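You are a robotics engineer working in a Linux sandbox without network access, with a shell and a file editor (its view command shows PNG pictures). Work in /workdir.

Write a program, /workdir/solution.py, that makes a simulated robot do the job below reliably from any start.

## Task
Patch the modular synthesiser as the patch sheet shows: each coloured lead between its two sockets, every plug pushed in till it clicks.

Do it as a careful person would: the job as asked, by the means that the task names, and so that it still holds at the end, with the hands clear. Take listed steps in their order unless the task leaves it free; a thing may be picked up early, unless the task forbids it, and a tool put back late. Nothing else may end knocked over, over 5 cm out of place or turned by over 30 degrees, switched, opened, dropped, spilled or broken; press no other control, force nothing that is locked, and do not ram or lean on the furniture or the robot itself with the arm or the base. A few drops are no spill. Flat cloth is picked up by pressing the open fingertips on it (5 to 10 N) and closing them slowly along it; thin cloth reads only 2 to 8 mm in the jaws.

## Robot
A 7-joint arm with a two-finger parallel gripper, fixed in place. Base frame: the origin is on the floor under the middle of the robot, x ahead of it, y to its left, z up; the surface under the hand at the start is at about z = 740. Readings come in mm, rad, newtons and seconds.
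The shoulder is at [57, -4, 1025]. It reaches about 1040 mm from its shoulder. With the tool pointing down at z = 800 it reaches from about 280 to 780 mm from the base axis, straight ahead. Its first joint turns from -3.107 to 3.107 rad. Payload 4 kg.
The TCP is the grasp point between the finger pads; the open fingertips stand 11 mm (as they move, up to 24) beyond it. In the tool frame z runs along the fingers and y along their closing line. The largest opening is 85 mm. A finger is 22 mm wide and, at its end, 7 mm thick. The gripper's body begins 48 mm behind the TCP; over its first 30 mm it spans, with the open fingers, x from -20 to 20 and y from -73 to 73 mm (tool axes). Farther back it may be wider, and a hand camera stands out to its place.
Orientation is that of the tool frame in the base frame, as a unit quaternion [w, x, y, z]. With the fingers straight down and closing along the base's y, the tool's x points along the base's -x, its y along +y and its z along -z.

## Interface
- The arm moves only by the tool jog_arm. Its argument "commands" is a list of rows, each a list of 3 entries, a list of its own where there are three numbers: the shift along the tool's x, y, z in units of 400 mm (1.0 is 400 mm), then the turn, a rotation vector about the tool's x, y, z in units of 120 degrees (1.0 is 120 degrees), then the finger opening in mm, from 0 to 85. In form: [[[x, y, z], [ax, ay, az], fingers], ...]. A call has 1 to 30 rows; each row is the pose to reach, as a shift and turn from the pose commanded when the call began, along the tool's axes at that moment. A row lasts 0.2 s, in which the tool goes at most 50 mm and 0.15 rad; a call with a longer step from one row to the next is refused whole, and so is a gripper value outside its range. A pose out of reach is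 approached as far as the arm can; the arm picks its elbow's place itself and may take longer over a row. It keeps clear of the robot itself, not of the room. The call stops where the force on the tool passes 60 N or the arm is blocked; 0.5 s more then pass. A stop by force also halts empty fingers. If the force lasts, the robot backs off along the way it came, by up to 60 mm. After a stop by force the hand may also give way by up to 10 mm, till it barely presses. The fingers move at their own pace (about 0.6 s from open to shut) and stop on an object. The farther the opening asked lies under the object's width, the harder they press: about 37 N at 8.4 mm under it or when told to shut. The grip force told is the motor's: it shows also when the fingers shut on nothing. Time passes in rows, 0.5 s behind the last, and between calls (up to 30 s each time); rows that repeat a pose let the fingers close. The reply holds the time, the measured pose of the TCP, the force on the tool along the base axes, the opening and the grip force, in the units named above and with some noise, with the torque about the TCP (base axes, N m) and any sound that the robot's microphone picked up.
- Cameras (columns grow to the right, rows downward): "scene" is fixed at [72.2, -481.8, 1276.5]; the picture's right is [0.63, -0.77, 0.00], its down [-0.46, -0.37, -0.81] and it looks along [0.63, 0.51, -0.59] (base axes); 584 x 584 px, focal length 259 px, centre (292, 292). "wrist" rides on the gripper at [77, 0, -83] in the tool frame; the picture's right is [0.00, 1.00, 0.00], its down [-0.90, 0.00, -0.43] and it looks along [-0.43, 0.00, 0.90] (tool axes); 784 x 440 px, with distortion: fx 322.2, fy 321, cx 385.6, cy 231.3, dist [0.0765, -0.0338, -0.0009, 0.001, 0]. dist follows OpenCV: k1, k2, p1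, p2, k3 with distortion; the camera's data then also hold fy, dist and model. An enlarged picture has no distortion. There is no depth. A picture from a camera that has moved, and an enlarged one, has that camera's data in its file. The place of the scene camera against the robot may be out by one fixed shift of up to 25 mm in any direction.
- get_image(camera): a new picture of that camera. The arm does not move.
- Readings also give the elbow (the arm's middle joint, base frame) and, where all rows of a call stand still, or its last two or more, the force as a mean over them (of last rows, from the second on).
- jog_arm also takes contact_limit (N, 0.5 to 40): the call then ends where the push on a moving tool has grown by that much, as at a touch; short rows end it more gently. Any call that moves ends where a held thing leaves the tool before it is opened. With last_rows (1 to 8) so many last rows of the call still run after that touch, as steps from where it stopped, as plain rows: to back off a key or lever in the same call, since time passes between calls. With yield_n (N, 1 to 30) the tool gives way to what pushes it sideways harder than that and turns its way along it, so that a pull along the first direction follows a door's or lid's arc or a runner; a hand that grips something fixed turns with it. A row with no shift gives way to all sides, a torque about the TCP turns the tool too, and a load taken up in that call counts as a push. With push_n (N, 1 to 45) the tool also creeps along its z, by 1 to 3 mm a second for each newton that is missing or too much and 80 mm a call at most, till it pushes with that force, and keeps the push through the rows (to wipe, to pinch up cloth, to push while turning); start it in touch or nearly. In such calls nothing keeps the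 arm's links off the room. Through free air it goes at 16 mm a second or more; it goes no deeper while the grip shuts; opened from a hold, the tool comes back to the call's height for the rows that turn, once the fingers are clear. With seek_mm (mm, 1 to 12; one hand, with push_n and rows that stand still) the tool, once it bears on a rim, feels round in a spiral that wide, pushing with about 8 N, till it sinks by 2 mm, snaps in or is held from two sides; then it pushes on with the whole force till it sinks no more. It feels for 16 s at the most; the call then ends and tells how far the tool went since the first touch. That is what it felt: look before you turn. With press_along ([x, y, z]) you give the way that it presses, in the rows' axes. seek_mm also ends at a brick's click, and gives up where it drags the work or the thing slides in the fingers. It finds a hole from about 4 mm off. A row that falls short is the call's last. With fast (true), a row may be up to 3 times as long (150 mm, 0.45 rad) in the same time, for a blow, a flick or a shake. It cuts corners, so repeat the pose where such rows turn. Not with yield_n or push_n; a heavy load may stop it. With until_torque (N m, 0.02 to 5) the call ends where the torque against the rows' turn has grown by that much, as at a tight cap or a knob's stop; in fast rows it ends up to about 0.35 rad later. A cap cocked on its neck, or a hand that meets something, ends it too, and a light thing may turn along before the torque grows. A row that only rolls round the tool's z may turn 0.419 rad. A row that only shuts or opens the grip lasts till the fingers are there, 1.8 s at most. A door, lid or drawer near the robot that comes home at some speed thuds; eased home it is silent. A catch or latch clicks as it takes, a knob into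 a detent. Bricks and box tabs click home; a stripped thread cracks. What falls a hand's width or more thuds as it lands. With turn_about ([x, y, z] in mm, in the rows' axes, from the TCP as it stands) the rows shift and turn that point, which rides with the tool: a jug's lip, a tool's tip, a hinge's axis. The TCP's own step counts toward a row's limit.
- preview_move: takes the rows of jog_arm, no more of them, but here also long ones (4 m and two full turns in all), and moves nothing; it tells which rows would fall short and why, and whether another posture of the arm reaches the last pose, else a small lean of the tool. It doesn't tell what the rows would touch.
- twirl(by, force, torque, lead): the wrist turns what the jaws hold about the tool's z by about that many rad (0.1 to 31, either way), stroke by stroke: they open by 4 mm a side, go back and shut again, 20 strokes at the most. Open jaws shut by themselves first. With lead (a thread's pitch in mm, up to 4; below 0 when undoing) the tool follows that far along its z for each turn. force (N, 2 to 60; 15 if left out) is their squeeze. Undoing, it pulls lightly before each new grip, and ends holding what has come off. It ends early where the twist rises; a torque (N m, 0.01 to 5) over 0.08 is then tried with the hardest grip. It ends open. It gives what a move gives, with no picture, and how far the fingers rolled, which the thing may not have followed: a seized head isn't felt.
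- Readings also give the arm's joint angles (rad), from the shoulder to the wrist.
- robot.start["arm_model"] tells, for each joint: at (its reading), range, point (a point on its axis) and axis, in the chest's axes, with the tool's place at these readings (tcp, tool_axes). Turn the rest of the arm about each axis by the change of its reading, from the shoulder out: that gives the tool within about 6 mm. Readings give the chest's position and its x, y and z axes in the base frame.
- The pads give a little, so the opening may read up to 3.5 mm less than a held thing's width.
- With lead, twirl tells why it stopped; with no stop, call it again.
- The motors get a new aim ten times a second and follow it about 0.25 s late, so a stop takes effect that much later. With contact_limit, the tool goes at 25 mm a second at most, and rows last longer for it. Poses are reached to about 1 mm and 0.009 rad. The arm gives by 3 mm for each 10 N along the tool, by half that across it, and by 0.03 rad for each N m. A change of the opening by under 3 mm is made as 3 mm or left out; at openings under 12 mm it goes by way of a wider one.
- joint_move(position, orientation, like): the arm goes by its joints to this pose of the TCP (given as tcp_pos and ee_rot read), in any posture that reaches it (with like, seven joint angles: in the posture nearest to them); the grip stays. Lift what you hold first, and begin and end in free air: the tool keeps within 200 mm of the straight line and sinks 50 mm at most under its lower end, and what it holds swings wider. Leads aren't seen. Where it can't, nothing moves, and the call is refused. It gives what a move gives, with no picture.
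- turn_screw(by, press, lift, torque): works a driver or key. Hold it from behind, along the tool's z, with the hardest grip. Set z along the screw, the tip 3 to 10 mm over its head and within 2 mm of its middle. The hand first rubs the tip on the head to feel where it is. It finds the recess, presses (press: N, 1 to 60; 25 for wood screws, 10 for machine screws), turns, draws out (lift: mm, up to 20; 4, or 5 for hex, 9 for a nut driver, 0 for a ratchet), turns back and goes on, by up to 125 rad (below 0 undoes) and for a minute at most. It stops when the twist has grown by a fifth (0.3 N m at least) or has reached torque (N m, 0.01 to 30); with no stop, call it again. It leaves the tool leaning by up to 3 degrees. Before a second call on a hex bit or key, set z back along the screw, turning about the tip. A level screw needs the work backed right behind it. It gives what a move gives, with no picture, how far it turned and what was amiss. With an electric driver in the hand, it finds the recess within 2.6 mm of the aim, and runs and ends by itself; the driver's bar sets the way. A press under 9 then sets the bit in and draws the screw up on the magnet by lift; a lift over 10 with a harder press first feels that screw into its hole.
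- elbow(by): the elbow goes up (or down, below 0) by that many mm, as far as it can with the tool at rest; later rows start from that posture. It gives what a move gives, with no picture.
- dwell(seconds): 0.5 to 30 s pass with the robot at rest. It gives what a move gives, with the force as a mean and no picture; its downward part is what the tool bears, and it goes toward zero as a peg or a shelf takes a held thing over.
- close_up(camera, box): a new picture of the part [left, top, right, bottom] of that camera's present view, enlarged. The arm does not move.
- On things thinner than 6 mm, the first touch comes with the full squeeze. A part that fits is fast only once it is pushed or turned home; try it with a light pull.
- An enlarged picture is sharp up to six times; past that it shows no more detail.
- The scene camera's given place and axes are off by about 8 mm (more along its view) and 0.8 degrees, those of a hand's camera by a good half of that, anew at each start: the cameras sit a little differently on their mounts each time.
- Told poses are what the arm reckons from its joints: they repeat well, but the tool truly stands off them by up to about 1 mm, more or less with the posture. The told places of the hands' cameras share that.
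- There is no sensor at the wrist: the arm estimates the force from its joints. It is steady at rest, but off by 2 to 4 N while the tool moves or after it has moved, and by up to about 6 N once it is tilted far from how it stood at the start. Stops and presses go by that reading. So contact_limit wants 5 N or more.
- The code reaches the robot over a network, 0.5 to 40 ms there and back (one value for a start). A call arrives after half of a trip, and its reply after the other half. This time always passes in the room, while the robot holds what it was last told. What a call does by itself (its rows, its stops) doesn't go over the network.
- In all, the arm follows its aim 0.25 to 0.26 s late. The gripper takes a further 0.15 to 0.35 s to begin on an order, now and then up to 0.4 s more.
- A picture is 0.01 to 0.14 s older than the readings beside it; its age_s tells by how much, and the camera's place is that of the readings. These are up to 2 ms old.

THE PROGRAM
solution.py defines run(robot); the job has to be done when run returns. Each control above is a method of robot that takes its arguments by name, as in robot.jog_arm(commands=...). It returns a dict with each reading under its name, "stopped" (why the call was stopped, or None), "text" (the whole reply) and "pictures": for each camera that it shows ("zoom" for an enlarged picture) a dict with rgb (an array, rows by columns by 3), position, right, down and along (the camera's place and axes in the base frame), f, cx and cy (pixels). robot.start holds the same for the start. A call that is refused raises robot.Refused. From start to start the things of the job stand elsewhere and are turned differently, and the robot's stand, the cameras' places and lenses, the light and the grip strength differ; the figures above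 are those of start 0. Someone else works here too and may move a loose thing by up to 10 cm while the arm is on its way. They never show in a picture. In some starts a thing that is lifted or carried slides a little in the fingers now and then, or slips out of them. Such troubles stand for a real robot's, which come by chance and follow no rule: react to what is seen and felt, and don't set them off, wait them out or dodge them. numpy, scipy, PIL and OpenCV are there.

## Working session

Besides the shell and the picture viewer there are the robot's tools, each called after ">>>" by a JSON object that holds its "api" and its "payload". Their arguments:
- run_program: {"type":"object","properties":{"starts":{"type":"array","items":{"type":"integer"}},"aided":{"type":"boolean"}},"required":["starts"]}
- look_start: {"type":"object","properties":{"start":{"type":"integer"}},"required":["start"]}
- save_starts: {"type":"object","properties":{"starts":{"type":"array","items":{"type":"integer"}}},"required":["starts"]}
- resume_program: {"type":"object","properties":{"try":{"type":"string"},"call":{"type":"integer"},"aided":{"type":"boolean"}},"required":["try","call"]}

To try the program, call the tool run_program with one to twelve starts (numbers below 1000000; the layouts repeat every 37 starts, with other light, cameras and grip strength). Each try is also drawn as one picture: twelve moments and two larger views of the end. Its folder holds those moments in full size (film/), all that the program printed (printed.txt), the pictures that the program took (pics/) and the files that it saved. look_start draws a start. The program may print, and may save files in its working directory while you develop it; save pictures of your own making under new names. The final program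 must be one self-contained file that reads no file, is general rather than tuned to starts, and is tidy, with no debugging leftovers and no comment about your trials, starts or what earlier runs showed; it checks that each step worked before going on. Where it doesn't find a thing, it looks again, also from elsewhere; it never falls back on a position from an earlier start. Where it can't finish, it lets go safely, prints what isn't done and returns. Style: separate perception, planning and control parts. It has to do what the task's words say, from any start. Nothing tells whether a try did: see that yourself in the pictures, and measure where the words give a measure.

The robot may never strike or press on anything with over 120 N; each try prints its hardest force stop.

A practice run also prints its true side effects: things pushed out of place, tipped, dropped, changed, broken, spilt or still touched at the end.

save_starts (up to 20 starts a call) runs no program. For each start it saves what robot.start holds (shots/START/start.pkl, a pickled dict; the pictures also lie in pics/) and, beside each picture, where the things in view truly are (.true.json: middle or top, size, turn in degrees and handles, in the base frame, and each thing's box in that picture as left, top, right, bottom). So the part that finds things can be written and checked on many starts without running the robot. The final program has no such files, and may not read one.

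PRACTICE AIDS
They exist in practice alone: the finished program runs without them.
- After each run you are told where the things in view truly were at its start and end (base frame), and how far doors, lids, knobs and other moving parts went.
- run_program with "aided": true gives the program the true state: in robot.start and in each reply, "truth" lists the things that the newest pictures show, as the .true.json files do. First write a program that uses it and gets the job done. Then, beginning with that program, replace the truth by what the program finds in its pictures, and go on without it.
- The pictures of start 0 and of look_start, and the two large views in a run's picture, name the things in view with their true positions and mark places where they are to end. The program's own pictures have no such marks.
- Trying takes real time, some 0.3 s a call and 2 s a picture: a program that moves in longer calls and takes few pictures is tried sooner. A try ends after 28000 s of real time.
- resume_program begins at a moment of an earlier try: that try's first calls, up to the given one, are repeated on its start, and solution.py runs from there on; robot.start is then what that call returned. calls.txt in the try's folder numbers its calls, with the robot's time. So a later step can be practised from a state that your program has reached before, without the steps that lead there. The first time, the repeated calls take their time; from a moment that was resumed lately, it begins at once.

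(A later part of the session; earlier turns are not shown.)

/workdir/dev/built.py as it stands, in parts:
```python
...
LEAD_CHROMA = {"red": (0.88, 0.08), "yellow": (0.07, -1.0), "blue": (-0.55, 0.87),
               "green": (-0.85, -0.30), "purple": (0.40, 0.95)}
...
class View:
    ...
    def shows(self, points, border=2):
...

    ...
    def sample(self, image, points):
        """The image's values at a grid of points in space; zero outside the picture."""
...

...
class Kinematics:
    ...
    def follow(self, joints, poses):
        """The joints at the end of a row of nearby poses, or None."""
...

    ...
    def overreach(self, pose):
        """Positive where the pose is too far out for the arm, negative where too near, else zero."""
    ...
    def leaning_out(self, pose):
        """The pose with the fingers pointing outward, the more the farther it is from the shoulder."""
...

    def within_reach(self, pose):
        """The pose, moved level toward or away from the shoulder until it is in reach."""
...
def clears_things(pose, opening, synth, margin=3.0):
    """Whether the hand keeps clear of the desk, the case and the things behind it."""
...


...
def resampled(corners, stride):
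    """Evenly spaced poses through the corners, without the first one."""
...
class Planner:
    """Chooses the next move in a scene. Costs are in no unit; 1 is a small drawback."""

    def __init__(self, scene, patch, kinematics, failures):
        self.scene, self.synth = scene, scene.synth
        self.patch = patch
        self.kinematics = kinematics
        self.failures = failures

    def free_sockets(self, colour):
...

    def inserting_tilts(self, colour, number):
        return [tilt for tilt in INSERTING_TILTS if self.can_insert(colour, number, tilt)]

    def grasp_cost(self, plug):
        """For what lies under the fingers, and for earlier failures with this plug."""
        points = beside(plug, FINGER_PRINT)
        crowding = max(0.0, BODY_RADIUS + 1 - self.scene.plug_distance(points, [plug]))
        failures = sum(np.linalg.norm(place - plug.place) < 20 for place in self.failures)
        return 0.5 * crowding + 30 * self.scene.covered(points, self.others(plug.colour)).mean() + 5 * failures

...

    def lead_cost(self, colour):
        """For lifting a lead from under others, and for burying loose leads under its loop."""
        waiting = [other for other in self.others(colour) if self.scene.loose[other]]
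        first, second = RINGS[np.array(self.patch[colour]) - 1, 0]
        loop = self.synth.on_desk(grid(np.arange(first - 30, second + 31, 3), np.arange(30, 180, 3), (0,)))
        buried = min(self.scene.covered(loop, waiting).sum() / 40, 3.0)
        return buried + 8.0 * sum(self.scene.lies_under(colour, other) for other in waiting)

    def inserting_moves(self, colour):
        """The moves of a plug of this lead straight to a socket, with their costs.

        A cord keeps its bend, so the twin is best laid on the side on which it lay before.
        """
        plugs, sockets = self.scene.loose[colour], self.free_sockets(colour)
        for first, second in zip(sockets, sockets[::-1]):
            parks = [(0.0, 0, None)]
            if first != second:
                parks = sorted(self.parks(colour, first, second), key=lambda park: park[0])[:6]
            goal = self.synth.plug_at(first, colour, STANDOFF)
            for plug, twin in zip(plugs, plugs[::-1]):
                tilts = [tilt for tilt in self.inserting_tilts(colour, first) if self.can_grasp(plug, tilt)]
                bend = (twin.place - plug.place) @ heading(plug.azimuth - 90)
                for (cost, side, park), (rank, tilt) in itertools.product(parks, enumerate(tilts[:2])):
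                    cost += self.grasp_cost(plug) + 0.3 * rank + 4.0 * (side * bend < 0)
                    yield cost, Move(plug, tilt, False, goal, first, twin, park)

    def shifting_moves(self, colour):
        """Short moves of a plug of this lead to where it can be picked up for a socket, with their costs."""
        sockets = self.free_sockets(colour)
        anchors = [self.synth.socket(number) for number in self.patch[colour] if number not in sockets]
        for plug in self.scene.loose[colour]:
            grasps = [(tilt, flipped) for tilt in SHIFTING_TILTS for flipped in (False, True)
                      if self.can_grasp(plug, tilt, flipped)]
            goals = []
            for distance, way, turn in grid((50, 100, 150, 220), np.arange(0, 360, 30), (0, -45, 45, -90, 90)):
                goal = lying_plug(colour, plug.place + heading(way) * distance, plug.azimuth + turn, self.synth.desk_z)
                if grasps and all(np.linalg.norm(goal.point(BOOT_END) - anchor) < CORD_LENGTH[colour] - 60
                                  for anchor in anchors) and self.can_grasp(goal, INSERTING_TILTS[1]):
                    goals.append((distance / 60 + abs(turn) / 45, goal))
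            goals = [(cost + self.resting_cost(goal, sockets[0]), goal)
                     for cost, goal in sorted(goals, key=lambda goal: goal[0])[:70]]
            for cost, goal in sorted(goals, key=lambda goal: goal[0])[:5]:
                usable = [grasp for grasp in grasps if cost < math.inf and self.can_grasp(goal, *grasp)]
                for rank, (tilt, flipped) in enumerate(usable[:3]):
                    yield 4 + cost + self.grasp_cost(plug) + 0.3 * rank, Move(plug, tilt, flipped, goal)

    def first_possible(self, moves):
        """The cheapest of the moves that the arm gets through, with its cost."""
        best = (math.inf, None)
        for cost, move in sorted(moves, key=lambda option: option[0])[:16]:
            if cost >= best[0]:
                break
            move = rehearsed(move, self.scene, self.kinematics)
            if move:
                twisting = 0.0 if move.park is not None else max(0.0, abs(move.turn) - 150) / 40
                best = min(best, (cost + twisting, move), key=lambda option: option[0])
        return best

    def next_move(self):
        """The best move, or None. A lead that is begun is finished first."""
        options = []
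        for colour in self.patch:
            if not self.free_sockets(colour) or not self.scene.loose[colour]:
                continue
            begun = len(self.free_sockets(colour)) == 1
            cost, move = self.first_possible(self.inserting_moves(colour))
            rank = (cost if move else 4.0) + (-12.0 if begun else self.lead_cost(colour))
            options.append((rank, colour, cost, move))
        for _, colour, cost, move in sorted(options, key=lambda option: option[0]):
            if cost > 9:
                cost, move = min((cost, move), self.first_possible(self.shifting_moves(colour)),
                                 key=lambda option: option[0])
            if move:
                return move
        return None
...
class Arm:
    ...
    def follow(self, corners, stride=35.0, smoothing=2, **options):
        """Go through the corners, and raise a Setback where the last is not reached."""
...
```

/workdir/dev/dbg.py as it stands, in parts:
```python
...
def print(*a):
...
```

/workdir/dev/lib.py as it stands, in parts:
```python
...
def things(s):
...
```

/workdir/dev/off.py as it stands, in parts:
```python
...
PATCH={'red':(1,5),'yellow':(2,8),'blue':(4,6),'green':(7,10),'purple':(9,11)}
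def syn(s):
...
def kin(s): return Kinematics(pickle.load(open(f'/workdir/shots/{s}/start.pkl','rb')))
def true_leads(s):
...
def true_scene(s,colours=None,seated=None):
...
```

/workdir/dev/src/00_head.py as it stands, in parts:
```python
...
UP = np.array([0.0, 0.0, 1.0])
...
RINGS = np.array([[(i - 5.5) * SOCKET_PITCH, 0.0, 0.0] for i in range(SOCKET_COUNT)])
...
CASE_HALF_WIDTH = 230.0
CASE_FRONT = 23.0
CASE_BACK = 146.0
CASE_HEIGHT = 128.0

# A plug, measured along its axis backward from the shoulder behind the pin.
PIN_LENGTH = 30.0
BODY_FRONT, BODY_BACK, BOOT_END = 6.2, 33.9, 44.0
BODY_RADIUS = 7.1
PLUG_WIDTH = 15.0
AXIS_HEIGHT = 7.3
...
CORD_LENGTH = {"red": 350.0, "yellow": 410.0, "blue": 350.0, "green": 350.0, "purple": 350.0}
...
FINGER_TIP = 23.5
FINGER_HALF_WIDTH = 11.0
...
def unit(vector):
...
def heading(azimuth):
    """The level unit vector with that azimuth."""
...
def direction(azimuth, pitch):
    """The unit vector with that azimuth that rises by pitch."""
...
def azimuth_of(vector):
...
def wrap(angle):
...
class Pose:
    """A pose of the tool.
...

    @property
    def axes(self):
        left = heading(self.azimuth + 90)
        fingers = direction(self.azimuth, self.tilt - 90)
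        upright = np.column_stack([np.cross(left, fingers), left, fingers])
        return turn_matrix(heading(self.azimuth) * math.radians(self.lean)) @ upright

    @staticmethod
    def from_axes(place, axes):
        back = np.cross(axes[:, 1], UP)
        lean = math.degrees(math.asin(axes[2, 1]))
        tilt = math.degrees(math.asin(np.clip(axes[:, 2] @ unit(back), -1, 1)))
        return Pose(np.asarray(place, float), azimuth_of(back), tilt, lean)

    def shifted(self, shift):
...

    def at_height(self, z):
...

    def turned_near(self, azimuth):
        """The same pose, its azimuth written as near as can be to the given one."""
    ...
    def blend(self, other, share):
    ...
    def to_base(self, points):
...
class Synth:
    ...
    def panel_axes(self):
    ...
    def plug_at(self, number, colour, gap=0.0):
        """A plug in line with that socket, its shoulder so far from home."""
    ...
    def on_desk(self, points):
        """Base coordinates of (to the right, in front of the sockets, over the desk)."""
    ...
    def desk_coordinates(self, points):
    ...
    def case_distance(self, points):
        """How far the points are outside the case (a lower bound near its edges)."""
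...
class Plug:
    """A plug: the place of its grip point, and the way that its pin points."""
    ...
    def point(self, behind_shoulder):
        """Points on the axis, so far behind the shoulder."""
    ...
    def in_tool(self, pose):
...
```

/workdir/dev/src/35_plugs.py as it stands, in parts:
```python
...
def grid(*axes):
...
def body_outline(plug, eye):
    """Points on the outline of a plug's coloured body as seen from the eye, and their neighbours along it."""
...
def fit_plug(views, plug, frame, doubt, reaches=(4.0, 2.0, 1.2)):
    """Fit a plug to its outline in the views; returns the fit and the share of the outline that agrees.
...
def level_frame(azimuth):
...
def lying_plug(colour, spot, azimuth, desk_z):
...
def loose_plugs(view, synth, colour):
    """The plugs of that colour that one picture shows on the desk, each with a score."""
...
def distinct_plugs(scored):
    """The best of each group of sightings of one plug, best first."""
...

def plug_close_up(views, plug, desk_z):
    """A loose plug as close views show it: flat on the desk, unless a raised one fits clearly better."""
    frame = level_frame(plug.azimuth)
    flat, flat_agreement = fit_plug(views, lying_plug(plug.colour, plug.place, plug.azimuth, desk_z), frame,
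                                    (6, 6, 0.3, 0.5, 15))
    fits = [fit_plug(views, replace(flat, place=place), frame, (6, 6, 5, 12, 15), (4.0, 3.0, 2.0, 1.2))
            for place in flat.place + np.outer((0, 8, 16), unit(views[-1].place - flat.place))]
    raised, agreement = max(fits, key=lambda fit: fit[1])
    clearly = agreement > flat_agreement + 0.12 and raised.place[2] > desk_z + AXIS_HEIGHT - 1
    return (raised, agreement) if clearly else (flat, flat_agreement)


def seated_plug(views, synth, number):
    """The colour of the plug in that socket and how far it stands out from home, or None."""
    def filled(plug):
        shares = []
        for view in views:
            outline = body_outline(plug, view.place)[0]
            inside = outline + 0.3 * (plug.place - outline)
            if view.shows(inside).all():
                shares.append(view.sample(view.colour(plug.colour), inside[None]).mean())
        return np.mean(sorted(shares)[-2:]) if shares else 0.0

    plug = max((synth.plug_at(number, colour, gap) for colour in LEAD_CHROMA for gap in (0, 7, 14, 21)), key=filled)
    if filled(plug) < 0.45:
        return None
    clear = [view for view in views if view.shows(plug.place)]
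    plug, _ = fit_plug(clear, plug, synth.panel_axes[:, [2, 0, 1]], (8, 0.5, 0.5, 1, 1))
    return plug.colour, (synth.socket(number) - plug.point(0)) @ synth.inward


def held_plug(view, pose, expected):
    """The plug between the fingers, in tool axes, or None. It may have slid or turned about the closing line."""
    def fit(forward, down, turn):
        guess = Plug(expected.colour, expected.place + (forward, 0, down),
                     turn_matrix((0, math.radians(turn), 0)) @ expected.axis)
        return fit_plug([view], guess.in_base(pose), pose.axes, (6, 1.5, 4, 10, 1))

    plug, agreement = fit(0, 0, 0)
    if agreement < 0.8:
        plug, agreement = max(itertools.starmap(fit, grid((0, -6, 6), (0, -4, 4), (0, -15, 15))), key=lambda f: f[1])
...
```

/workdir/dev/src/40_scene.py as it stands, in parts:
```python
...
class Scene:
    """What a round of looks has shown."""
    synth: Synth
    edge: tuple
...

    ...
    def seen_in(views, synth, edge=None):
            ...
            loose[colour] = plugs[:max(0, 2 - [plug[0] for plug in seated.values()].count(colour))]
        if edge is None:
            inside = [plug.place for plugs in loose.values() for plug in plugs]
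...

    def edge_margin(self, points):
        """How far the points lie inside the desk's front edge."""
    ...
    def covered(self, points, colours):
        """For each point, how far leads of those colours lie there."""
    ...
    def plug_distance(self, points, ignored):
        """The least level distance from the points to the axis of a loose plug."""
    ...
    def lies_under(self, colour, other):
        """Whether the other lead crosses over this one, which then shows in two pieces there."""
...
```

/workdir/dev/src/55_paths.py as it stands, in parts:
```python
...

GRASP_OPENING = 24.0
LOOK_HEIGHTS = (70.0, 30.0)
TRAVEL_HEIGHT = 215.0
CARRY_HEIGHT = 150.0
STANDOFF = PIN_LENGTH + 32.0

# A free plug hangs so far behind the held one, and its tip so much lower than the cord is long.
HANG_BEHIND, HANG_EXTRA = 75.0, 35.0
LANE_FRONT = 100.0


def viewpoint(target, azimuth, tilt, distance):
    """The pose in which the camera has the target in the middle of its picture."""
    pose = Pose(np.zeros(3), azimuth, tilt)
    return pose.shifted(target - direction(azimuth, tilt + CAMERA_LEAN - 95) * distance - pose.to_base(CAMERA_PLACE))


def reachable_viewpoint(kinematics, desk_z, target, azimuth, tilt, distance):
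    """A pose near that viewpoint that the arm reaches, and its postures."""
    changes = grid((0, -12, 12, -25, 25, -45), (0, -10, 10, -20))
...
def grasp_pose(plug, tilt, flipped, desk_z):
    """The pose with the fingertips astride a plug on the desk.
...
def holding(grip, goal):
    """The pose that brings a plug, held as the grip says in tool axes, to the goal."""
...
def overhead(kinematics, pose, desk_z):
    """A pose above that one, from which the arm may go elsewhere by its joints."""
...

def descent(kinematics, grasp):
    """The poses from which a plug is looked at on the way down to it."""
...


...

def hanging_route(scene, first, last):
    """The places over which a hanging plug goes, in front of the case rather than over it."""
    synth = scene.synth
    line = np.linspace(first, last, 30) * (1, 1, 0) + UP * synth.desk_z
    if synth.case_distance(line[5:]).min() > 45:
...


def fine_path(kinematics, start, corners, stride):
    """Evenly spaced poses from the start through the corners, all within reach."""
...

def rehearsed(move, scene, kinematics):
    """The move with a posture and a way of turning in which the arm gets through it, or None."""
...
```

```bash
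cd /workdir/dev; cp -r src src_v1; python - <<'E'
import re
def sub(f,old,new):
    s=open('src/'+f).read();assert s.count(old)==1,(f,old,s.count(old));open('src/'+f,'w').write(s.replace(old,new))
def cut(f,a,b,new):
    s=open('src/'+f).read();i=s.index(a);j=s.index(b,i) if b else len(s);open('src/'+f,'w').write(s[:i]+new+s[j:])

sub('00_head.py',"CASE_HEIGHT = 128.0\n","CASE_HEIGHT = 128.0\nCHEEK_WIDTH = 14.0\nFOOT_ASIDE, FOOT_FRONT = 190.0, -2.0\n")

cut('35_plugs.py','def plug_close_up(','def held_plug(','''def plug_close_up(views, plug, desk_z):
    """A loose plug as close views show it: flat on the desk, unless a raised one fits clearly better."""
    frame = level_frame(plug.azimuth)
    flat, flat_agreement = fit_plug(views, lying_plug(plug.colour, plug.place, plug.azimuth, desk_z), frame,
                                    (6, 6, 0.3, 0.5, 15))
    if flat_agreement > 0.85:
        return flat, flat_agreement
    sight = unit(views[-1].place - plug.place)
    guesses = [Plug(plug.colour, plug.place + sight * rise / sight[2], direction(plug.azimuth, pitch))
               for rise, pitch in ((3, 0), (4, -12), (10, 0), (10, 15), (14, -22), (24, -35))]
    fits = [fit_plug(views, guess, frame, (8, 8, 8, 15, 15), (5.0, 3.0, 2.0, 1.2)) for guess in guesses]
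    raised, agreement = max(fits, key=lambda fit: fit[1])
    clearly = agreement > flat_agreement + 0.1 and raised.place[2] > desk_z + AXIS_HEIGHT - 1.5
    return (raised, agreement) if clearly else (flat, flat_agreement)


def lead_volume(views, points):
    """For each of a grid of points in space, whether all the views show a lead of one colour there."""
    return np.max([np.min([view.sample(view.colour(colour), points) for view in views], axis=0)
                   for colour in LEAD_CHROMA], axis=0) > 0.5


def seated_gap(views, synth, number, colour):
    """How far the plug of that colour stands out from home in that socket; None where none shows there."""
    def filled(plug):
        shares = [0.0]
        for view in views:
            outline = body_outline(plug, view.place)[0]
            inside = outline + 0.3 * (plug.place - outline)
            if view.shows(inside).all():
                shares.append(view.sample(view.colour(colour), inside[None]).mean())
        return max(shares)

    plug = max((synth.plug_at(number, colour, gap) for gap in (0, 7, 14, 21)), key=filled)
    if filled(plug) < 0.4:
        return None
    clear = [view for view in views if view.shows(plug.place)]
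    plug, _ = fit_plug(clear, plug, synth.panel_axes[:, [2, 0, 1]], (8, 0.5, 0.5, 1, 1))
    return (synth.socket(number) - plug.point(0)) @ synth.inward


''')

cut('40_scene.py','    @staticmethod\n    def seen_in','        if edge is None','''    @staticmethod
    def seen_in(views, synth, seated, edge=None):
        loose = {}
        for colour in LEAD_CHROMA:
            plugs = distinct_plugs([found for view in views for found in loose_plugs(view, synth, colour)])
            loose[colour] = plugs[:2 - list(seated.values()).count(colour)]
''')
sub('40_scene.py','"""What a round of looks has shown."""','"""What a round of looks has shown: the colours in the sockets, the loose plugs, and maps of the cords."""')
s=open('src/40_scene.py').read().rstrip('\n')+'''

    def entries(self, colour):
        """The places, in desk coordinates, where a cord of that colour goes under the case."""
        half, front = CASE_HALF_WIDTH + 10, CASE_FRONT + 10
        corners = [(-half, -CASE_BACK, 0), (-half, front, 0), (half, front, 0), (half, -CASE_BACK, 0)]
        ring = np.vstack([np.linspace(a, b, int(math.dist(a, b))) for a, b in zip(corners, corners[1:])])
        shown = np.flatnonzero(self.covered(self.synth.on_desk(ring), [colour]) > 0.4)
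        return [ring[run].mean(axis=0) for run in np.split(shown, np.flatnonzero(np.diff(shown) > 6) + 1)
                if len(run) > 1]

    def ringed_foot(self, colour):
        """The side (1 right, -1 left, else 0) of the front foot to either side of which that cord goes under."""
        entries = self.entries(colour)
        for side, (first, second) in itertools.product((1, -1), itertools.combinations(entries, 2)):
            foot = np.array([side * FOOT_ASIDE, FOOT_FRONT, 0])
            if np.linalg.norm((first + second) / 2 - foot) < 62 and np.linalg.norm(first - second) > 15:
                return side
        return 0
'''
open('src/40_scene.py','w').write(s)

cut('55_paths.py','GRASP_OPENING =','def viewpoint','''GRASP_OPENING = 24.0
TRAVEL_HEIGHT = 215.0
CARRY_HEIGHT = 173.0
STANDOFF = PIN_LENGTH + 32.0

# Where a plug is looked at from on the way down to it, as (aside, over the grasp).
CLOSE_LOOKS = ((45.0, 125.0), (-20.0, 85.0))

# A free plug hangs so far behind the held one, and its tip so much lower than the cord is long.
HANG_BEHIND, HANG_EXTRA = 75.0, 58.0
HANG_CLEARANCE = 105.0
LANE_FRONT = 100.0

# The aims that hop one end of the case backward, as (inward, backward, up); the arm gives by half of the lift.
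HOP = ((0, 0, 12), (2, 0, 21), (3, 0, 23), (3, 4, 23), (3.5, 16, 23), (4, 31, 23), (4, 40, 23),
       (4, 40, 20), (2, 40, 13), (1, 40, 5), (1, 40, 0))


''')
cut('55_paths.py','def descent(','def hanging_route','''def close_looks(kinematics, grasp, synth):
    """The poses from which a plug is looked at on the way down to it, the first one away from the case."""
    left = heading(grasp.azimuth + 90)
    away = max((left, -left), key=lambda way: synth.case_distance(grasp.place + way * 20))
    return [kinematics.within_reach(grasp.shifted(away * aside + UP * height)) for aside, height in CLOSE_LOOKS]


def finger_ways(grasp, desk_z):
    """The points through which the fingertips come down to a grasp, as a grid of places by heights."""
    across = GRASP_OPENING / 2 + np.array([0.0, 3, 6, 9])
    tips = grasp.to_base(grid(np.arange(-12, 13, 3), (*across, *-across), (FINGER_TIP,)))
    return tips[:, None] * (1, 1, 0) + np.outer(desk_z + np.arange(3, 70, 3), UP)


@dataclass(frozen=True)
class Move:
    """One plug's way to a socket, or to a better place on the desk.

    With a draw, the cord is first drawn so far out from under the case.  With a park, the whole
    lead is lifted and its other plug, the twin, is laid down there.
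    """
    plug: Plug
    tilt: float
    flipped: bool
    goal: Plug
    socket: int = None
    twin: Plug = None
    park: np.ndarray = None
    draw: float = 0.0
    turn: float = 0.0
    posture: np.ndarray = None

    def grasp(self, desk_z):
        return grasp_pose(self.plug, self.tilt, self.flipped, desk_z)

    def stages(self, synth, kinematics, start, grip):
        """The corners of the path from just over the grasp, by the names of its stages."""
        def raised(pose, height):
            return kinematics.within_reach(pose.at_height(synth.desk_z + height))

        def aloft(spot, clearance):
            place = spot * (1, 1, 0) + heading(end.azimuth) * HANG_BEHIND
            place[2] = synth.desk_z + clearance + CORD_LENGTH[self.plug.colour] + HANG_EXTRA
            return kinematics.within_reach(kinematics.leaning_out(Pose(place, end.azimuth)))

        end = holding(grip, self.goal).turned_near(start.azimuth + self.turn)
        if self.socket is None:
            low = [raised(start, 52), raised(end, 52)]
            clear = all(clears_things(pose, PLUG_WIDTH, synth, 5.0) for pose in resampled(low, 25))
            return {"shift": low if clear else [raised(start, CARRY_HEIGHT), raised(end, CARRY_HEIGHT)],
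                    "lower": [end]}
        stages = {}
        if self.draw:
            start = raised(start.shifted(heading(self.plug.azimuth) * self.draw), 55)
            stages["draw"] = [start]
        over_start = raised(kinematics.leaning_out(start), CARRY_HEIGHT)
        over_end = raised(end, CARRY_HEIGHT)
        if self.park is None:
            return {**stages, "lift": [over_start, over_end], "approach": [end]}
        spots = hanging_route(synth, self.twin.point(BOOT_END), self.park)
        touch = aloft(self.park, -12)
        drop = over_end.place[2] - touch.place[2]
        return {**stages,
                "lift": [over_start, aloft(spots[0], 45)],
                "cross": [aloft(spot, HANG_CLEARANCE) for spot in spots],
                "lay": [touch.blend(over_end, share).at_height(touch.place[2] + drop * share ** 1.5)
                        for share in np.linspace(0, 1, 7)],
                "approach": [end]}


''')
sub('55_paths.py','''def hanging_route(scene, first, last):
    """The places over which a hanging plug goes, in front of the case rather than over it."""
    synth = scene.synth
''','''def hanging_route(synth, first, last):
    """The places over which a hanging plug goes, in front of the case rather than over it."""
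''')
cut('55_paths.py','def rehearsed(',None,'''def passable(kinematics, synth, joints, path):
    """Whether the arm gets along the path from that posture, with the hand clear of things."""
    return (all(clears_things(pose, PLUG_WIDTH, synth, 1.0) for pose in path)
            and kinematics.follow(joints, path) is not None)


def rehearsed(move, synth, kinematics):
    """The move with a posture and a way of turning in which the arm gets through it, or None."""
    grasp = move.grasp(synth.desk_z)
    grip = move.plug.in_tool(grasp)
    entry = overhead(kinematics, grasp, synth.desk_z)
    shortest = wrap(move.goal.azimuth - move.plug.azimuth)
    turns = [shortest] + ([shortest - math.copysign(360, shortest)] if move.socket else [])
    postures = sorted(kinematics.postures(entry), key=kinematics.strain)
    for turn, posture in itertools.product(turns, postures):
        trial = replace(move, turn=turn, posture=posture)
        stages = trial.stages(synth, kinematics, grasp, grip)
        corners = [*close_looks(kinematics, grasp, synth), grasp, *itertools.chain(*stages.values())]
        path = fine_path(kinematics, entry, corners, 40)
        if move.socket:
            path += resampled([path[-1], path[-1].shifted(synth.inward * STANDOFF)], 40)
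        if passable(kinematics, synth, posture, path):
            return trial
    return None


def approach_from_above(kinematics, desk_z, poses):
    """A pose over the first of these and a posture in it from which the arm gets through them, or None."""
    entry = overhead(kinematics, poses[0], desk_z)
    if not any(kinematics.overreach(pose) for pose in poses):
        for posture in sorted(kinematics.postures(entry), key=kinematics.strain):
            if kinematics.follow(posture, fine_path(kinematics, entry, poses, 40)) is not None:
                return entry, posture
    return None


def cheek_grasps(synth, side):
    """The poses with the fingertips astride the top of that wooden cheek, the best first."""
    top = synth.on_desk((side * (CASE_HALF_WIDTH - CHEEK_WIDTH / 2), -66, CASE_HEIGHT))
    for tilt, way in grid((0, 9, 16), (1, -1)):
        pose = Pose(np.zeros(3), synth.azimuth + 90 * (1 - way), tilt * way)
        yield pose.shifted(top - pose.to_base((-way * FINGER_HALF_WIDTH * bool(tilt) * -1, 0, FINGER_TIP)))


def hop_path(synth, side, grasp):
    """The aims that lift that end of the case a little, swing it back about the far feet, and set it down."""
    return [replace(grasp.shifted(synth.desk_axes @ (-side * inward, -back, up)),
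                    azimuth=grasp.azimuth + side * math.degrees(back / (CASE_HALF_WIDTH + FOOT_ASIDE)))
            for inward, back, up in HOP]
''')
sub('55_paths.py',"        yield pose.shifted(top - pose.to_base((-way * FINGER_HALF_WIDTH * bool(tilt) * -1, 0, FINGER_TIP)))",
"        corner = FINGER_HALF_WIDTH * math.sin(math.radians(tilt))\n        yield pose.shifted(top + UP * corner - pose.to_base((0, 0, FINGER_TIP)))")
E
cat > src/60_choice.py <<'E'


# =============================================================================
# Planning: which plug goes where next
# =============================================================================

INSERTING_TILTS = (18.0, 22.0, 14.0, 27.0)
SHIFTING_TILTS = (0.0, 14.0, -14.0, 26.0, -26.0, -38.0, 38.0, -50.0)
DRAW_LENGTH = 130.0
LOOP_FRONT = 185.0

# A cord springs back towards its bend.  A twin that touches down so much nearer to the first socket than
# the cord is long comes to rest so far aside of that socket, turned so far from the sockets' way.
PARK_SLACK, TWIN_ASIDE, TWIN_TURN = 100.0, 165.0, 58.0

# Places beside a plug, as (behind the shoulder, aside): under the fingers, and the room that a laid plug wants.
FINGER_PRINT = grid(np.arange(6, 37, 2), (-25, -22, -19, -16, -13, -10, 10, 13, 16, 19, 22, 25))
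PLUG_ROOM = grid(np.arange(-40, 71, 4), np.arange(-36, 37, 4))


def beside(plug, pattern):
    return plug.point(pattern[:, 0]) + heading(plug.azimuth + 90) * pattern[:, 1:]


def cheapest(options, most=None):
    """The (cost, option) pairs whose cost is finite, the cheapest first."""
    return sorted((option for option in options if option[0] < math.inf), key=lambda option: option[0])[:most]


@dataclass(frozen=True)
class Parking:
    """A way to begin a lead: its first socket, the side and place for the twin, and how the twin will lie."""
    socket: int
    side: int
    spot: np.ndarray
    twin: Plug


class Planner:
    """Chooses the next move in a scene. Costs are in no unit; 1 is a small drawback."""

    def __init__(self, scene, patch, kinematics, failures):
        self.scene, self.synth = scene, scene.synth
        self.patch = patch
        self.kinematics = kinematics
        self.failures = failures
        self.waiting = frozenset(colour for colour in patch if len(self.free_sockets(colour)) == 2)
        for name in ("inserting_tilts", "parkings", "lead_cost", "order_cost"):
            setattr(self, name, functools.lru_cache(maxsize=None)(getattr(self, name)))

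    def free_sockets(self, colour):
        return [number for number in self.patch[colour] if number not in self.scene.seated]

    # ---- single plugs

    def can_grasp(self, plug, tilt, flipped=False, margin=5.0):
        pose = grasp_pose(plug, tilt, flipped, self.synth.desk_z)
        return (not self.kinematics.overreach(pose) and not self.kinematics.overreach(pose.shifted(UP * 30))
                and clears_things(pose, GRASP_OPENING, self.synth, margin))

    def inserting_tilts(self, colour, number):
        """The tilts with which a plug may be taken off the desk for that socket, with some reach to spare."""
        def reaches(tilt):
            grip = level.in_tool(grasp_pose(level, tilt, False, 0))
            return not any(self.kinematics.overreach(holding(grip, self.synth.plug_at(number, colour, gap)))
                           for gap in (-12, STANDOFF))

        level = lying_plug(colour, np.zeros(3), 0, 0)
        return sorted(filter(reaches, INSERTING_TILTS), key=lambda tilt: not reaches(tilt - 3))

    def grasp_cost(self, plug):
        """For what lies under the fingers, and for earlier failures with this plug."""
        points = beside(plug, FINGER_PRINT)
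        others = [colour for colour in LEAD_CHROMA if colour != plug.colour]
        crowding = max(0.0, BODY_RADIUS + 1 - self.scene.plug_distance(points, [plug]))
        failures = sum(np.linalg.norm(failed.place - plug.place) < 20 for failed in self.failures)
        return 0.5 * crowding + 20 * self.scene.covered(points, others).mean() + 4 * failures

    def resting_cost(self, plug, number):
        """For a plug that is to be laid there and picked up again for that socket, other leads apart."""
        ends = plug.point([-PIN_LENGTH, BOOT_END])
        edge, case = self.scene.edge_margin(ends).min(), self.synth.case_distance(ends).min()
        if edge < 10 or case < 25:
            return math.inf
        tilts = self.inserting_tilts(plug.colour, number)
        strays = [lying_plug(plug.colour, plug.place + heading(way) * 25, plug.azimuth + turn, self.synth.desk_z)
                  for way, turn in ((0, 20), (90, -20), (180, -20), (270, 20))]
        awkward = sum(not any(self.can_grasp(stray, tilt) for tilt in tilts) for stray in strays)
        return max(0.0, 55 - edge) / 10 + max(0.0, 55 - case) / 15 + 1.5 * awkward

    def crowding_cost(self, plug, waiting):
        """For a plug laid there among the other leads, of which these are still on the desk and the rest fitted."""
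        room = beside(plug, PLUG_ROOM)
        right, front, _ = self.synth.desk_coordinates(room).T
        cost = 0.0
        for colour in set(self.patch) - {plug.colour}:
            if colour in waiting or colour not in self.waiting:
                cost += 25 * self.scene.covered(room, [colour]).mean()
            if colour not in waiting:
                low, high = sorted(RINGS[np.array(self.patch[colour]) - 1, 0])
                cost += 7 * np.mean((right > low - 15) & (right < high + 15) & (front < LOOP_FRONT))
        return cost

    def laying_cost(self, plug, number):
        return self.resting_cost(plug, number) + self.crowding_cost(plug, self.waiting)

    # ---- the order of the leads

    def parkings(self, colour):
        """The ways to begin that lead, with their costs."""
        synth, options = self.synth, []
        for (first, second), side in itertools.product(itertools.permutations(self.patch[colour]), (1, -1)):
            right = RINGS[first - 1, 0]
            touch = right + side * (CORD_LENGTH[colour] - PARK_SLACK)
            front = np.clip(self.scene.edge_margin(synth.on_desk((touch, 0, 0))) - 75, 50, 100)
            twin = lying_plug(colour, synth.on_desk((right + side * TWIN_ASIDE, 42 + 0.75 * front, 0)),
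                              synth.azimuth - side * TWIN_TURN, synth.desk_z)
            crossing = side * (second - first) < 0
            options.append((min(self.resting_cost(twin, second), 12.0) + 4.0 * crossing,
                            Parking(first, side, synth.on_desk((touch, front, 0)), twin)))
        return options

    def lead_cost(self, colour, other):
        """For fitting a lead while the other is on the desk: for lifting it from under that, or burying that."""
        low, high = sorted(RINGS[np.array(self.patch[colour]) - 1, 0])
        loop = self.synth.on_desk(grid(np.arange(low - 15, high + 16, 3), np.arange(30, LOOP_FRONT, 3), (0,)))
        return min(self.scene.covered(loop, [other]).sum() / 25, 6.0) + 8.0 * self.scene.lies_under(colour, other)

    def first_cost(self, colour, waiting):
        """The cost of fitting the waiting leads, this one first and the rest in their best order."""
        rest = waiting - {colour}
        return (min(cost + self.crowding_cost(parking.twin, rest) for cost, parking in self.parkings(colour))
                + sum(self.lead_cost(colour, other) for other in rest) + self.order_cost(rest))

    def order_cost(self, waiting):
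        return min((self.first_cost(colour, waiting) for colour in waiting), default=0.0)

    def lead_order(self):
        """The leads that are not yet fitted: those that are begun, then the rest by their cost."""
        begun = [colour for colour in self.patch if len(self.free_sockets(colour)) == 1]
        failed = [plug.colour for plug in self.failures[-4:]]
        return begun + sorted(self.waiting, key=lambda colour: (
            self.first_cost(colour, self.waiting) + 3.0 * max(0, failed.count(colour) - 1), colour))

    # ---- moves

    def beginnings(self, plug, twin):
        """The ways to begin a lead with that plug, as (cost, socket, park).

        A cord keeps its bend, so the twin is best laid on the side on which it lay before.
        Where both plugs already lie before their sockets, the twin may stay.
        """
        bend = (twin.place - plug.place) @ heading(plug.azimuth - 90)
        for cost, parking in self.parkings(plug.colour):
            cost += self.crowding_cost(parking.twin, self.waiting) + 4.0 * (parking.side * bend < 0)
            yield cost, parking.socket, parking.spot
        for first, second in itertools.permutations(self.patch[plug.colour]):
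            (right, front, _), (twin_right, _, _) = self.synth.desk_coordinates([plug.place, twin.place])
            near = np.linalg.norm(twin.place - self.synth.socket(first)) < CORD_LENGTH[plug.colour] - 100
            if (twin is not plug and near and abs(right - RINGS[first - 1, 0]) < 130 and front > CASE_FRONT
                    and abs(wrap(plug.azimuth - self.synth.azimuth)) < 60):
                yield self.laying_cost(twin, second) + 4.0 * ((twin_right - right) * (second - first) < 0), first, None

    def inserting_moves(self, colour):
        """The moves of a plug of this lead straight to a socket, with their costs."""
        plugs, sockets = self.scene.loose[colour], self.free_sockets(colour)
        draws = (DRAW_LENGTH, DRAW_LENGTH / 2) if len(sockets) == 2 and self.scene.entries(colour) else (0.0,)
        for plug, twin in zip(plugs, plugs[::-1]):
            ways = self.beginnings(plug, twin) if len(sockets) == 2 else [(0.0, sockets[0], None)]
            for cost, socket, park in ways:
                tilts = [tilt for tilt in self.inserting_tilts(colour, socket) if self.can_grasp(plug, tilt)]
                goal = self.synth.plug_at(socket, colour, STANDOFF)
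                for (i, tilt), (j, draw) in itertools.product(enumerate(tilts[:3]), enumerate(draws)):
                    yield (cost + self.grasp_cost(plug) + 0.3 * i + 0.5 * j,
                           Move(plug, tilt, False, goal, socket, twin, park, draw))

    def moves_to(self, plug, goals):
        """Moves of the plug to the best of these (cost, goal) on the desk, with their costs."""
        number = self.free_sockets(plug.colour)[0]
        grasps = [(tilt, flipped) for tilt in SHIFTING_TILTS for flipped in (False, True)
                  if self.can_grasp(plug, tilt, flipped)]
        goals = [(cost, goal) for cost, goal in goals if grasps and self.scene.edge_margin(goal.place) > 30]
        goals = cheapest(((cost + self.laying_cost(goal, number), goal) for cost, goal in cheapest(goals, 120)), 10)
        for cost, goal in goals:
            usable = [grasp for grasp in grasps if self.can_grasp(goal, *grasp)]
            for rank, (tilt, flipped) in enumerate(usable[:3]):
                yield cost + self.grasp_cost(plug) + 0.5 * rank, Move(plug, tilt, flipped, goal)

    def shifting_moves(self, colour):
        """Short moves of a plug of this lead to where it can be picked up for a socket, with their costs."""
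        anchors = [self.synth.socket(number) for number in self.patch[colour] if number in self.scene.seated]
        for plug in self.scene.loose[colour]:
            goals = []
            for distance, way, turn in grid((50, 100, 150, 220), np.arange(0, 360, 30), (0, -40, 40, -80, 80)):
                goal = lying_plug(colour, plug.place + heading(way) * distance, plug.azimuth + turn, self.synth.desk_z)
                tethered = all(np.linalg.norm(goal.point(BOOT_END) - anchor) < CORD_LENGTH[colour] - 60
                               for anchor in anchors)
                if tethered and self.can_grasp(goal, INSERTING_TILTS[1]):
                    goals.append((4 + distance / 60 + abs(turn) / 40, goal))
            yield from self.moves_to(plug, goals)

    def tightening_moves(self, colour, side):
        """Moves that draw a cord out from under the case or, if it lies round that foot, tight against the foot."""
        foot = self.synth.on_desk((side * FOOT_ASIDE, FOOT_FRONT, 0))
        plugs = self.scene.loose[colour]
        for plug, twin in zip(plugs, plugs[::-1]):
            way = azimuth_of(plug.place - foot)
            apart = math.copysign(1, wrap(way - azimuth_of(twin.place - foot)))
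            length = np.linalg.norm((plug.place - foot)[:2])
            yield from self.moves_to(plug, [
                (swing / 40 + (150 - more) / 15,
                 lying_plug(colour, foot + heading(way + apart * swing) * (length + more),
                            way + apart * swing * share, self.synth.desk_z))
                for swing, more, share in grid(np.arange(0, 91, 10), (150, 120, 90), (1, 0.5))])

    def first_possible(self, moves):
        """The cheapest of the moves that the arm gets through, with its cost."""
        best = (math.inf, None)
        for cost, move in cheapest(moves, 24):
            if cost >= best[0]:
                break
            move = rehearsed(move, self.synth, self.kinematics)
            if move:
                twisting = 0.0 if move.park is not None else max(0.0, abs(move.turn) - 150) / 20
                best = min(best, (cost + twisting, move), key=lambda option: option[0])
        return best

    def next_move(self):
        """The best move, or None."""
        for colour in self.lead_order():
            least = min(cost for cost, _ in self.parkings(colour)) if colour in self.waiting else 0.0
            cost, move = self.first_possible(self.inserting_moves(colour))
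            if cost - least > 7:
                shifting_cost, shift = self.first_possible(self.shifting_moves(colour))
                move = shift if shifting_cost < cost - least else move
            if move:
                return move
        return None

    def laying_path(self, move, tilt, pose, joints):
        """The corners by which a plug that cannot be put in as it is held is laid down before the panel."""
        synth, colour = self.synth, move.plug.colour
        other = next(number for number in self.patch[colour] if number != move.socket)
        if other in self.scene.seated:
            tether = synth.socket(other)
        else:
            tether = move.twin.place if move.park is None else move.park
        goals = []
        for aside, front, turn in grid((0, -50, 50, -100, 100), (90, 115, 140), (0, -30, 30)):
            spot = synth.on_desk((RINGS[move.socket - 1, 0] + aside, front, 0))
            goal = lying_plug(colour, spot, synth.azimuth + turn, synth.desk_z)
            if 100 < np.linalg.norm(spot - tether) < CORD_LENGTH[colour] - 50:
                goals.append((self.laying_cost(goal, move.socket) + abs(aside) / 60 + abs(turn) / 40, goal))
        for (_, goal), more_tilt in itertools.product(cheapest(goals, 8), (0, 15, 30)):
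            end = grasp_pose(goal, tilt + more_tilt, False, synth.desk_z).shifted(UP * 3).turned_near(pose.azimuth)
            corners = [self.kinematics.within_reach(corner.at_height(synth.desk_z + CARRY_HEIGHT))
                       for corner in (pose, end)] + [end]
            if not self.kinematics.overreach(end) and passable(
                    self.kinematics, synth, joints, fine_path(self.kinematics, pose, corners, 40)[1:]):
                return corners
        return None
E
cat > offplan.py <<'E'
from off import *
def fmt(sy,x):
    d=sy.desk_coordinates
    return f'{x.plug.colour[0]}({d(x.plug.place)[0]:.0f},{d(x.plug.place)[1]:.0f},{wrap(x.plug.azimuth-sy.azimuth):.0f})t{x.tilt:.0f}{"f"*x.flipped}>'+(f'{x.socket}' if x.socket else f'({d(x.goal.place)[0]:.0f},{d(x.goal.place)[1]:.0f})')+('' if x.park is None else 'LR'[int(d(x.park)[0]>RINGS[x.socket-1,0])])+(f'd{x.draw:.0f}' if x.draw else '')+f'/{x.turn:.0f}'
for s in map(int,sys.argv[1:]):
    if syn(s) is None: continue
    t=time.time();K=kin(s);left=set(true_leads(s));seated={};out=[]
    while left:
        sc=true_scene(s,left,dict(seated));P=Planner(sc,PATCH,K,[]);sy=sc.synth
        ring=[(c,sc.ringed_foot(c)) for c in left if sc.ringed_foot(c)]
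        if ring and not out:
            c,m=P.first_possible(P.tightening_moves(*ring[0]));side=ring[0][1]
            ok=[g.tilt for g in cheek_grasps(sy,side) if approach_from_above(K,740,[g.shifted(UP*20),g,*hop_path(sy,side,g)])][:1]
            out.append('RING '+(fmt(sy,m) if m else 'NONE')+f' hop{ok}')
        c=next(c for c in P.lead_order() if c in left);m=P.next_move()
        if m is None: out.append('NONE '+c);break
        if m.plug.colour!=c: out.append('SKIP '+c)
        c=m.plug.colour;out.append(fmt(sy,m));left.discard(c);seated.update({n:c for n in PATCH[c]})
    print(s,' '.join(out),f'[{time.time()-t:.0f}s]',flush=True)
E
python -c "import lib"; (python offplan.py $(seq 0 2 36) > a.txt 2>&1 & sleep 2; python offplan.py $(seq 1 2 36) > b.txt 2>&1; wait); sort -n a.txt b.txt
```

```text
0 RING g(-171,114,154)t0>(41,134)/85 hop[np.float64(9.0)] b(-54,127,-109)t18>4R/-251 g(-171,114,154)t18>7Rd130/-154 y(-416,20,160)t0>(-377,51)/0 r(213,159,134)t0>(220,110)/0 p(351,80,-158)t18>9R/-202 [3s]
1 RING b(-21,135,-115)t0>(95,229)/-14 hop[np.float64(9.0)] b(-2,94,-115)t18>4Rd130/115 g(-188,100,-163)t14>7Rd130/163 y(-425,117,152)t14>2R/208 r(220,109,148)t18>5Ld130/212 p(431,-71,167)t0>(363,2)/0 [2s]
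2 b(-49,162,-118)t18>6L/118 g(-303,168,-160)t18>7R/160 y(-381,131,166)t0>(-302,192)/0 r(304,73,-170)t18>5Ld130/170 p(431,4,-137)t18>9R/-223 [1s]
3 RING g(-198,139,165)t0>(-207,288)/12 hop[np.float64(9.0)] b(54,163,-135)t22>4R/-225 g(-242,126,165)t22>7Ld130/195 y(-414,38,146)t22>8L/214 r(202,159,142)t0>(243,130)/0 p(376,122,139)t0>(253,208)/0 [3s]
4 b(149,199,-104)t18>6L/104 g(-335,155,-168)t18>7L/168 y(-397,41,-176)t0>(-327,112)/0 r(280,151,166)t0>(315,116)/0 p(455,52,-138)t18>9R/-222 [3s]
5 RING r(239,132,-144)t0>(465,98)/9 hop[np.float64(0.0)] b(89,190,-90)t18>6L/90 r(202,159,-144)t18>5Ld130/144 y(-374,84,160)t18>2R/200 g(-327,29,-178)t14>7R/178 p(423,133,-161)t18>9R/-199 [1s]
6 b(29,122,-88)t18>6L/88 r(267,101,171)t18>5L/189 y(-425,13,142)t22>2R/218 p(425,-44,-146)t18>9R/-214 [1s]
7 RING r(124,142,-179)t0>(62,279)/-25 hop[np.float64(9.0)] b(-12,169,-74)t18>6L/74 r(124,142,-179)t18>5Ld130/179 y(-388,-28,147)t14f>(-239,134)/0 g(-309,81,177)t0>(-275,118)/0 p(383,7,157)t0>(353,103)/0 [3s]
8 b(71,177,-100)t18>4R/100 g(-244,157,-169)t18>7R/169 p(466,28,168)t18>9R/-168 y(-357,174,-146)t0>(-271,224)/0 r(318,66,-152)t18>5Ld130/152 [1s]
9 b(96,135,-94)t18>6L/94 g(-313,8,-173)t14>7L/173 p(424,-11,-143)t18>9R/-217 y(-424,78,168)t18>8L/192 r(308,-49,-167)t0>(338,47)/0 [1s]
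10 RING g(-219,119,-147)t0>(-255,264)/-47 hop[np.float64(0.0)] b(136,122,-89)t18>4R/89 g(-181,93,-147)t14>7Rd130/-213 p(466,116,144)t14>9R/-144 y(-431,75,179)t18>8L/181 r(309,32,-158)t0>(356,47)/0 [3s]
11 RING g(-168,118,-172)t0>(-141,266)/2 hop[np.float64(16.0)] b(31,190,-108)t18>4R/108 g(-123,112,-172)t18>7Rd130/172 p(479,127,-172)t18>9R/-188 y(-380,180,161)t18>2R/199 r(333,81,153)t18>5L/207 [2s]
12 RING r(158,138,159)t0>(125,284)/8 hop[] b(54,170,-83)t27>6L/83 r(201,154,159)t27>5Rd130/-159 y(-382,36,167)t0>(-294,158)/40 g(-332,-48,166)t14f>(-317,102)/0 p(358,220,154)t27>9R/-154 [2s]
13 RING g(-232,146,174)t0>(-441,169)/-30 hop[np.float64(0.0)] b(134,114,-105)t18>4R/105 g(-232,146,174)t0>(-263,107)/0 r(272,59,-165)t0>(321,52)/0 p(457,-17,-169)t18>9R/-191 y(-422,109,167)t18>2L/193 [4s]
14 RING r(184,112,-178)t14>(176,262)/-5 hop[np.float64(0.0)] b(35,115,-77)t18>6L/77 r(184,112,-178)t18>5Ld130/178 SKIP yellow g(-315,-56,153)t0>(-344,39)/0 p(428,-55,-147)t18>9R/-213 NONE yellow [2s]
15 RING g(-220,133,162)t0>(-203,287)/10 hop[np.float64(0.0)] b(-50,98,-49)t18>4R/49 g(-220,133,162)t18>7Rd130/198 p(407,8,-143)t18>9R/-217 y(-454,131,176)t18>8L/184 r(272,10,167)t-50>(306,-27)/0 [2s]
16 RING g(-181,163,159)t0>(-118,305)/34 hop[] b(136,85,-66)t18>4R/66 g(-181,163,159)t18>7Rd65/201 y(-347,162,176)t0>(-247,170)/0 r(247,106,170)t18>5L/190 p(410,-68,-137)t18>9R/137 [2s]
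17 RING r(247,214,178)t0>(453,263)/47 hop[np.float64(16.0)] b(-3,166,-122)t18>4R/-238 r(201,213,178)t18>5Ld130/-178 y(-459,5,173)t14>2L/187 g(-349,-74,173)t0>(-328,24)/0 p(373,154,148)t14>9R/-148 [2s]
18 RING r(243,103,-165)t0>(447,-78)/92 hop[np.float64(0.0)] b(92,97,-70)t14>4R/70 g(-246,133,155)t18>7Ld130/205 r(243,103,-165)t14>5Ld65/165 p(437,65,-162)t18>9R/-198 y(-424,86,-150)t18>2L/150 [3s]
19 RING g(-197,99,-175)t0>(-432,67)/-79 hop[np.float64(9.0)] b(86,131,-113)t18>4R/113 g(-197,99,-175)t0>(-247,98)/0 y(-396,160,-173)t18>8L/173 r(286,78,-166)t18>5Ld130/166 p(412,37,155)t14>9R/-155 [2s]
20 p(486,-39,163)t18>11L/197 g(-153,188,177)t18>10Ld130/183 b(81,173,-45)t18>6L/45 y(-415,173,165)t18>8L/195 r(279,94,-180)t18>5L/180 [1s]
21 RING b(-40,65,-104)t0>(97,126)/-10 hop[np.float64(0.0)] b(-51,111,-104)t18>6Ld130/104 y(-493,143,-154)t18>8L/154 g(-333,183,166)t0>(-336,133)/0 r(266,163,152)t0>(263,113)/0 p(410,49,-179)t18>9R/-181 [4s]
22 RING g(-212,89,170)t0>(-122,232)/26 hop[np.float64(0.0)] r(236,214,171)t18>1Rd130/-171 b(181,102,-78)t18>4R/-282 y(-394,30,-171)t18>2L/171 g(-212,89,170)t0>(-250,122)/0 p(465,214,151)t18>9R/-151 [2s]
23 RING g(-208,169,-169)t0>(-223,318)/-17 hop[np.float64(9.0)] b(0,120,-106)t18>4R/106 g(-208,169,-169)t18>7Ld130/169 y(-423,121,146)t18>8L/214 r(274,198,161)t0>(312,166)/0 p(418,60,149)t0>(302,154)/0 [3s]
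24 b(89,149,-73)t14f>(98,100)/-40 r(310,56,-171)t18>1Rd130/-189 g(-314,-26,161)t0>(-346,12)/0 p(465,81,148)t18>9R/-148 y(-476,29,152)t18>2L/208 [3s]
25 RING g(-272,112,-179)t0>(-471,69)/-77 hop[np.float64(0.0)] b(10,133,-106)t18>6L/106 g(-272,112,-179)t18>7Ld130/179 p(463,81,165)t18>9R/-165 r(261,45,173)t0>(300,77)/0 y(-420,-1,159)t18>2L/201 [2s]
26 RING g(-219,203,176)t0>(-116,348)/16 hop[np.float64(16.0)] b(-8,83,-79)t22>4R/-281 g(-265,201,176)t27>7Ld130/184 y(-437,86,-174)t0>(-341,113)/0 r(246,98,143)t0>(210,133)/0 p(389,85,164)t0>(244,121)/0 [2s]
27 RING g(-255,109,138)t14>(-239,272)/32 hop[np.float64(0.0)] b(39,160,-142)t18>4Rd130/-218 g(-288,77,138)t0>(-338,76)/0 y(-446,34,166)t18>8L/194 r(143,181,132)t0>(167,225)/0 p(407,179,155)t14>9R/-155 [4s]
28 RING r(206,114,-147)t0>(227,262)/-25 hop[np.float64(0.0)] b(68,98,-101)t18>6Ld130/101 g(-239,118,147)t18>7Ld130/213 y(-422,6,-173)t14>8L/173 r(206,114,-147)t18>5Ld130/147 p(462,53,176)t18>9R/-176 [2s]
29 RING g(-254,78,143)t0>(-425,91)/-31 hop[np.float64(0.0)] b(79,157,-94)t18>4R/-266 y(-446,38,-176)t18>2L/176 g(-217,106,143)t18>7Rd130/-143 r(193,254,-174)t0>(204,206)/0 p(401,224,-177)t18>9R/-183 [3s]
30 RING g(-157,169,-172)t0>(-394,250)/-47 hop[np.float64(0.0)] b(168,150,-67)t0>(159,100)/0 g(-111,163,-172)t18>7Rd130/172 y(-418,167,176)t18>8L/184 r(280,56,-164)t0>(204,120)/0 p(365,138,-168)t18>9R/-192 [2s]
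31 RING g(-134,163,-153)t0>(112,116)/42 hop[np.float64(0.0)] b(8,143,-83)t18>4R/83 g(-134,163,-153)t18>7Rd130/153 y(-440,213,-152)t18>8L/152 r(191,108,178)t14>5Ld130/182 p(449,48,159)t18>9R/-159 [1s]
32 b(24,147,-72)t18>6L/72 g(-306,40,-177)t14>7R/177 p(427,70,156)t18>9R/-156 y(-395,94,159)t18>2R/201 r(304,-67,-179)t22>5L/179 [1s]
33 RING g(-316,122,165)t0>(-487,134)/-50 hop[np.float64(0.0)] b(138,144,-82)t27>4R/-278 g(-316,122,165)t18>7Ld130/195 y(-371,25,176)t18>8L/184 r(350,54,-161)t18>5L/161 p(478,51,-147)t18>9R/-213 [2s]
35 RING r(269,74,168)t0>(442,61)/88 hop[np.float64(0.0)] b(43,84,-75)t18>4R/75 g(-268,143,-169)t18>7Ld130/169 r(269,74,168)t0>(309,44)/0 p(489,-7,-163)t18>9R/-197 y(-440,73,-176)t18>2L/176 [3s]
```

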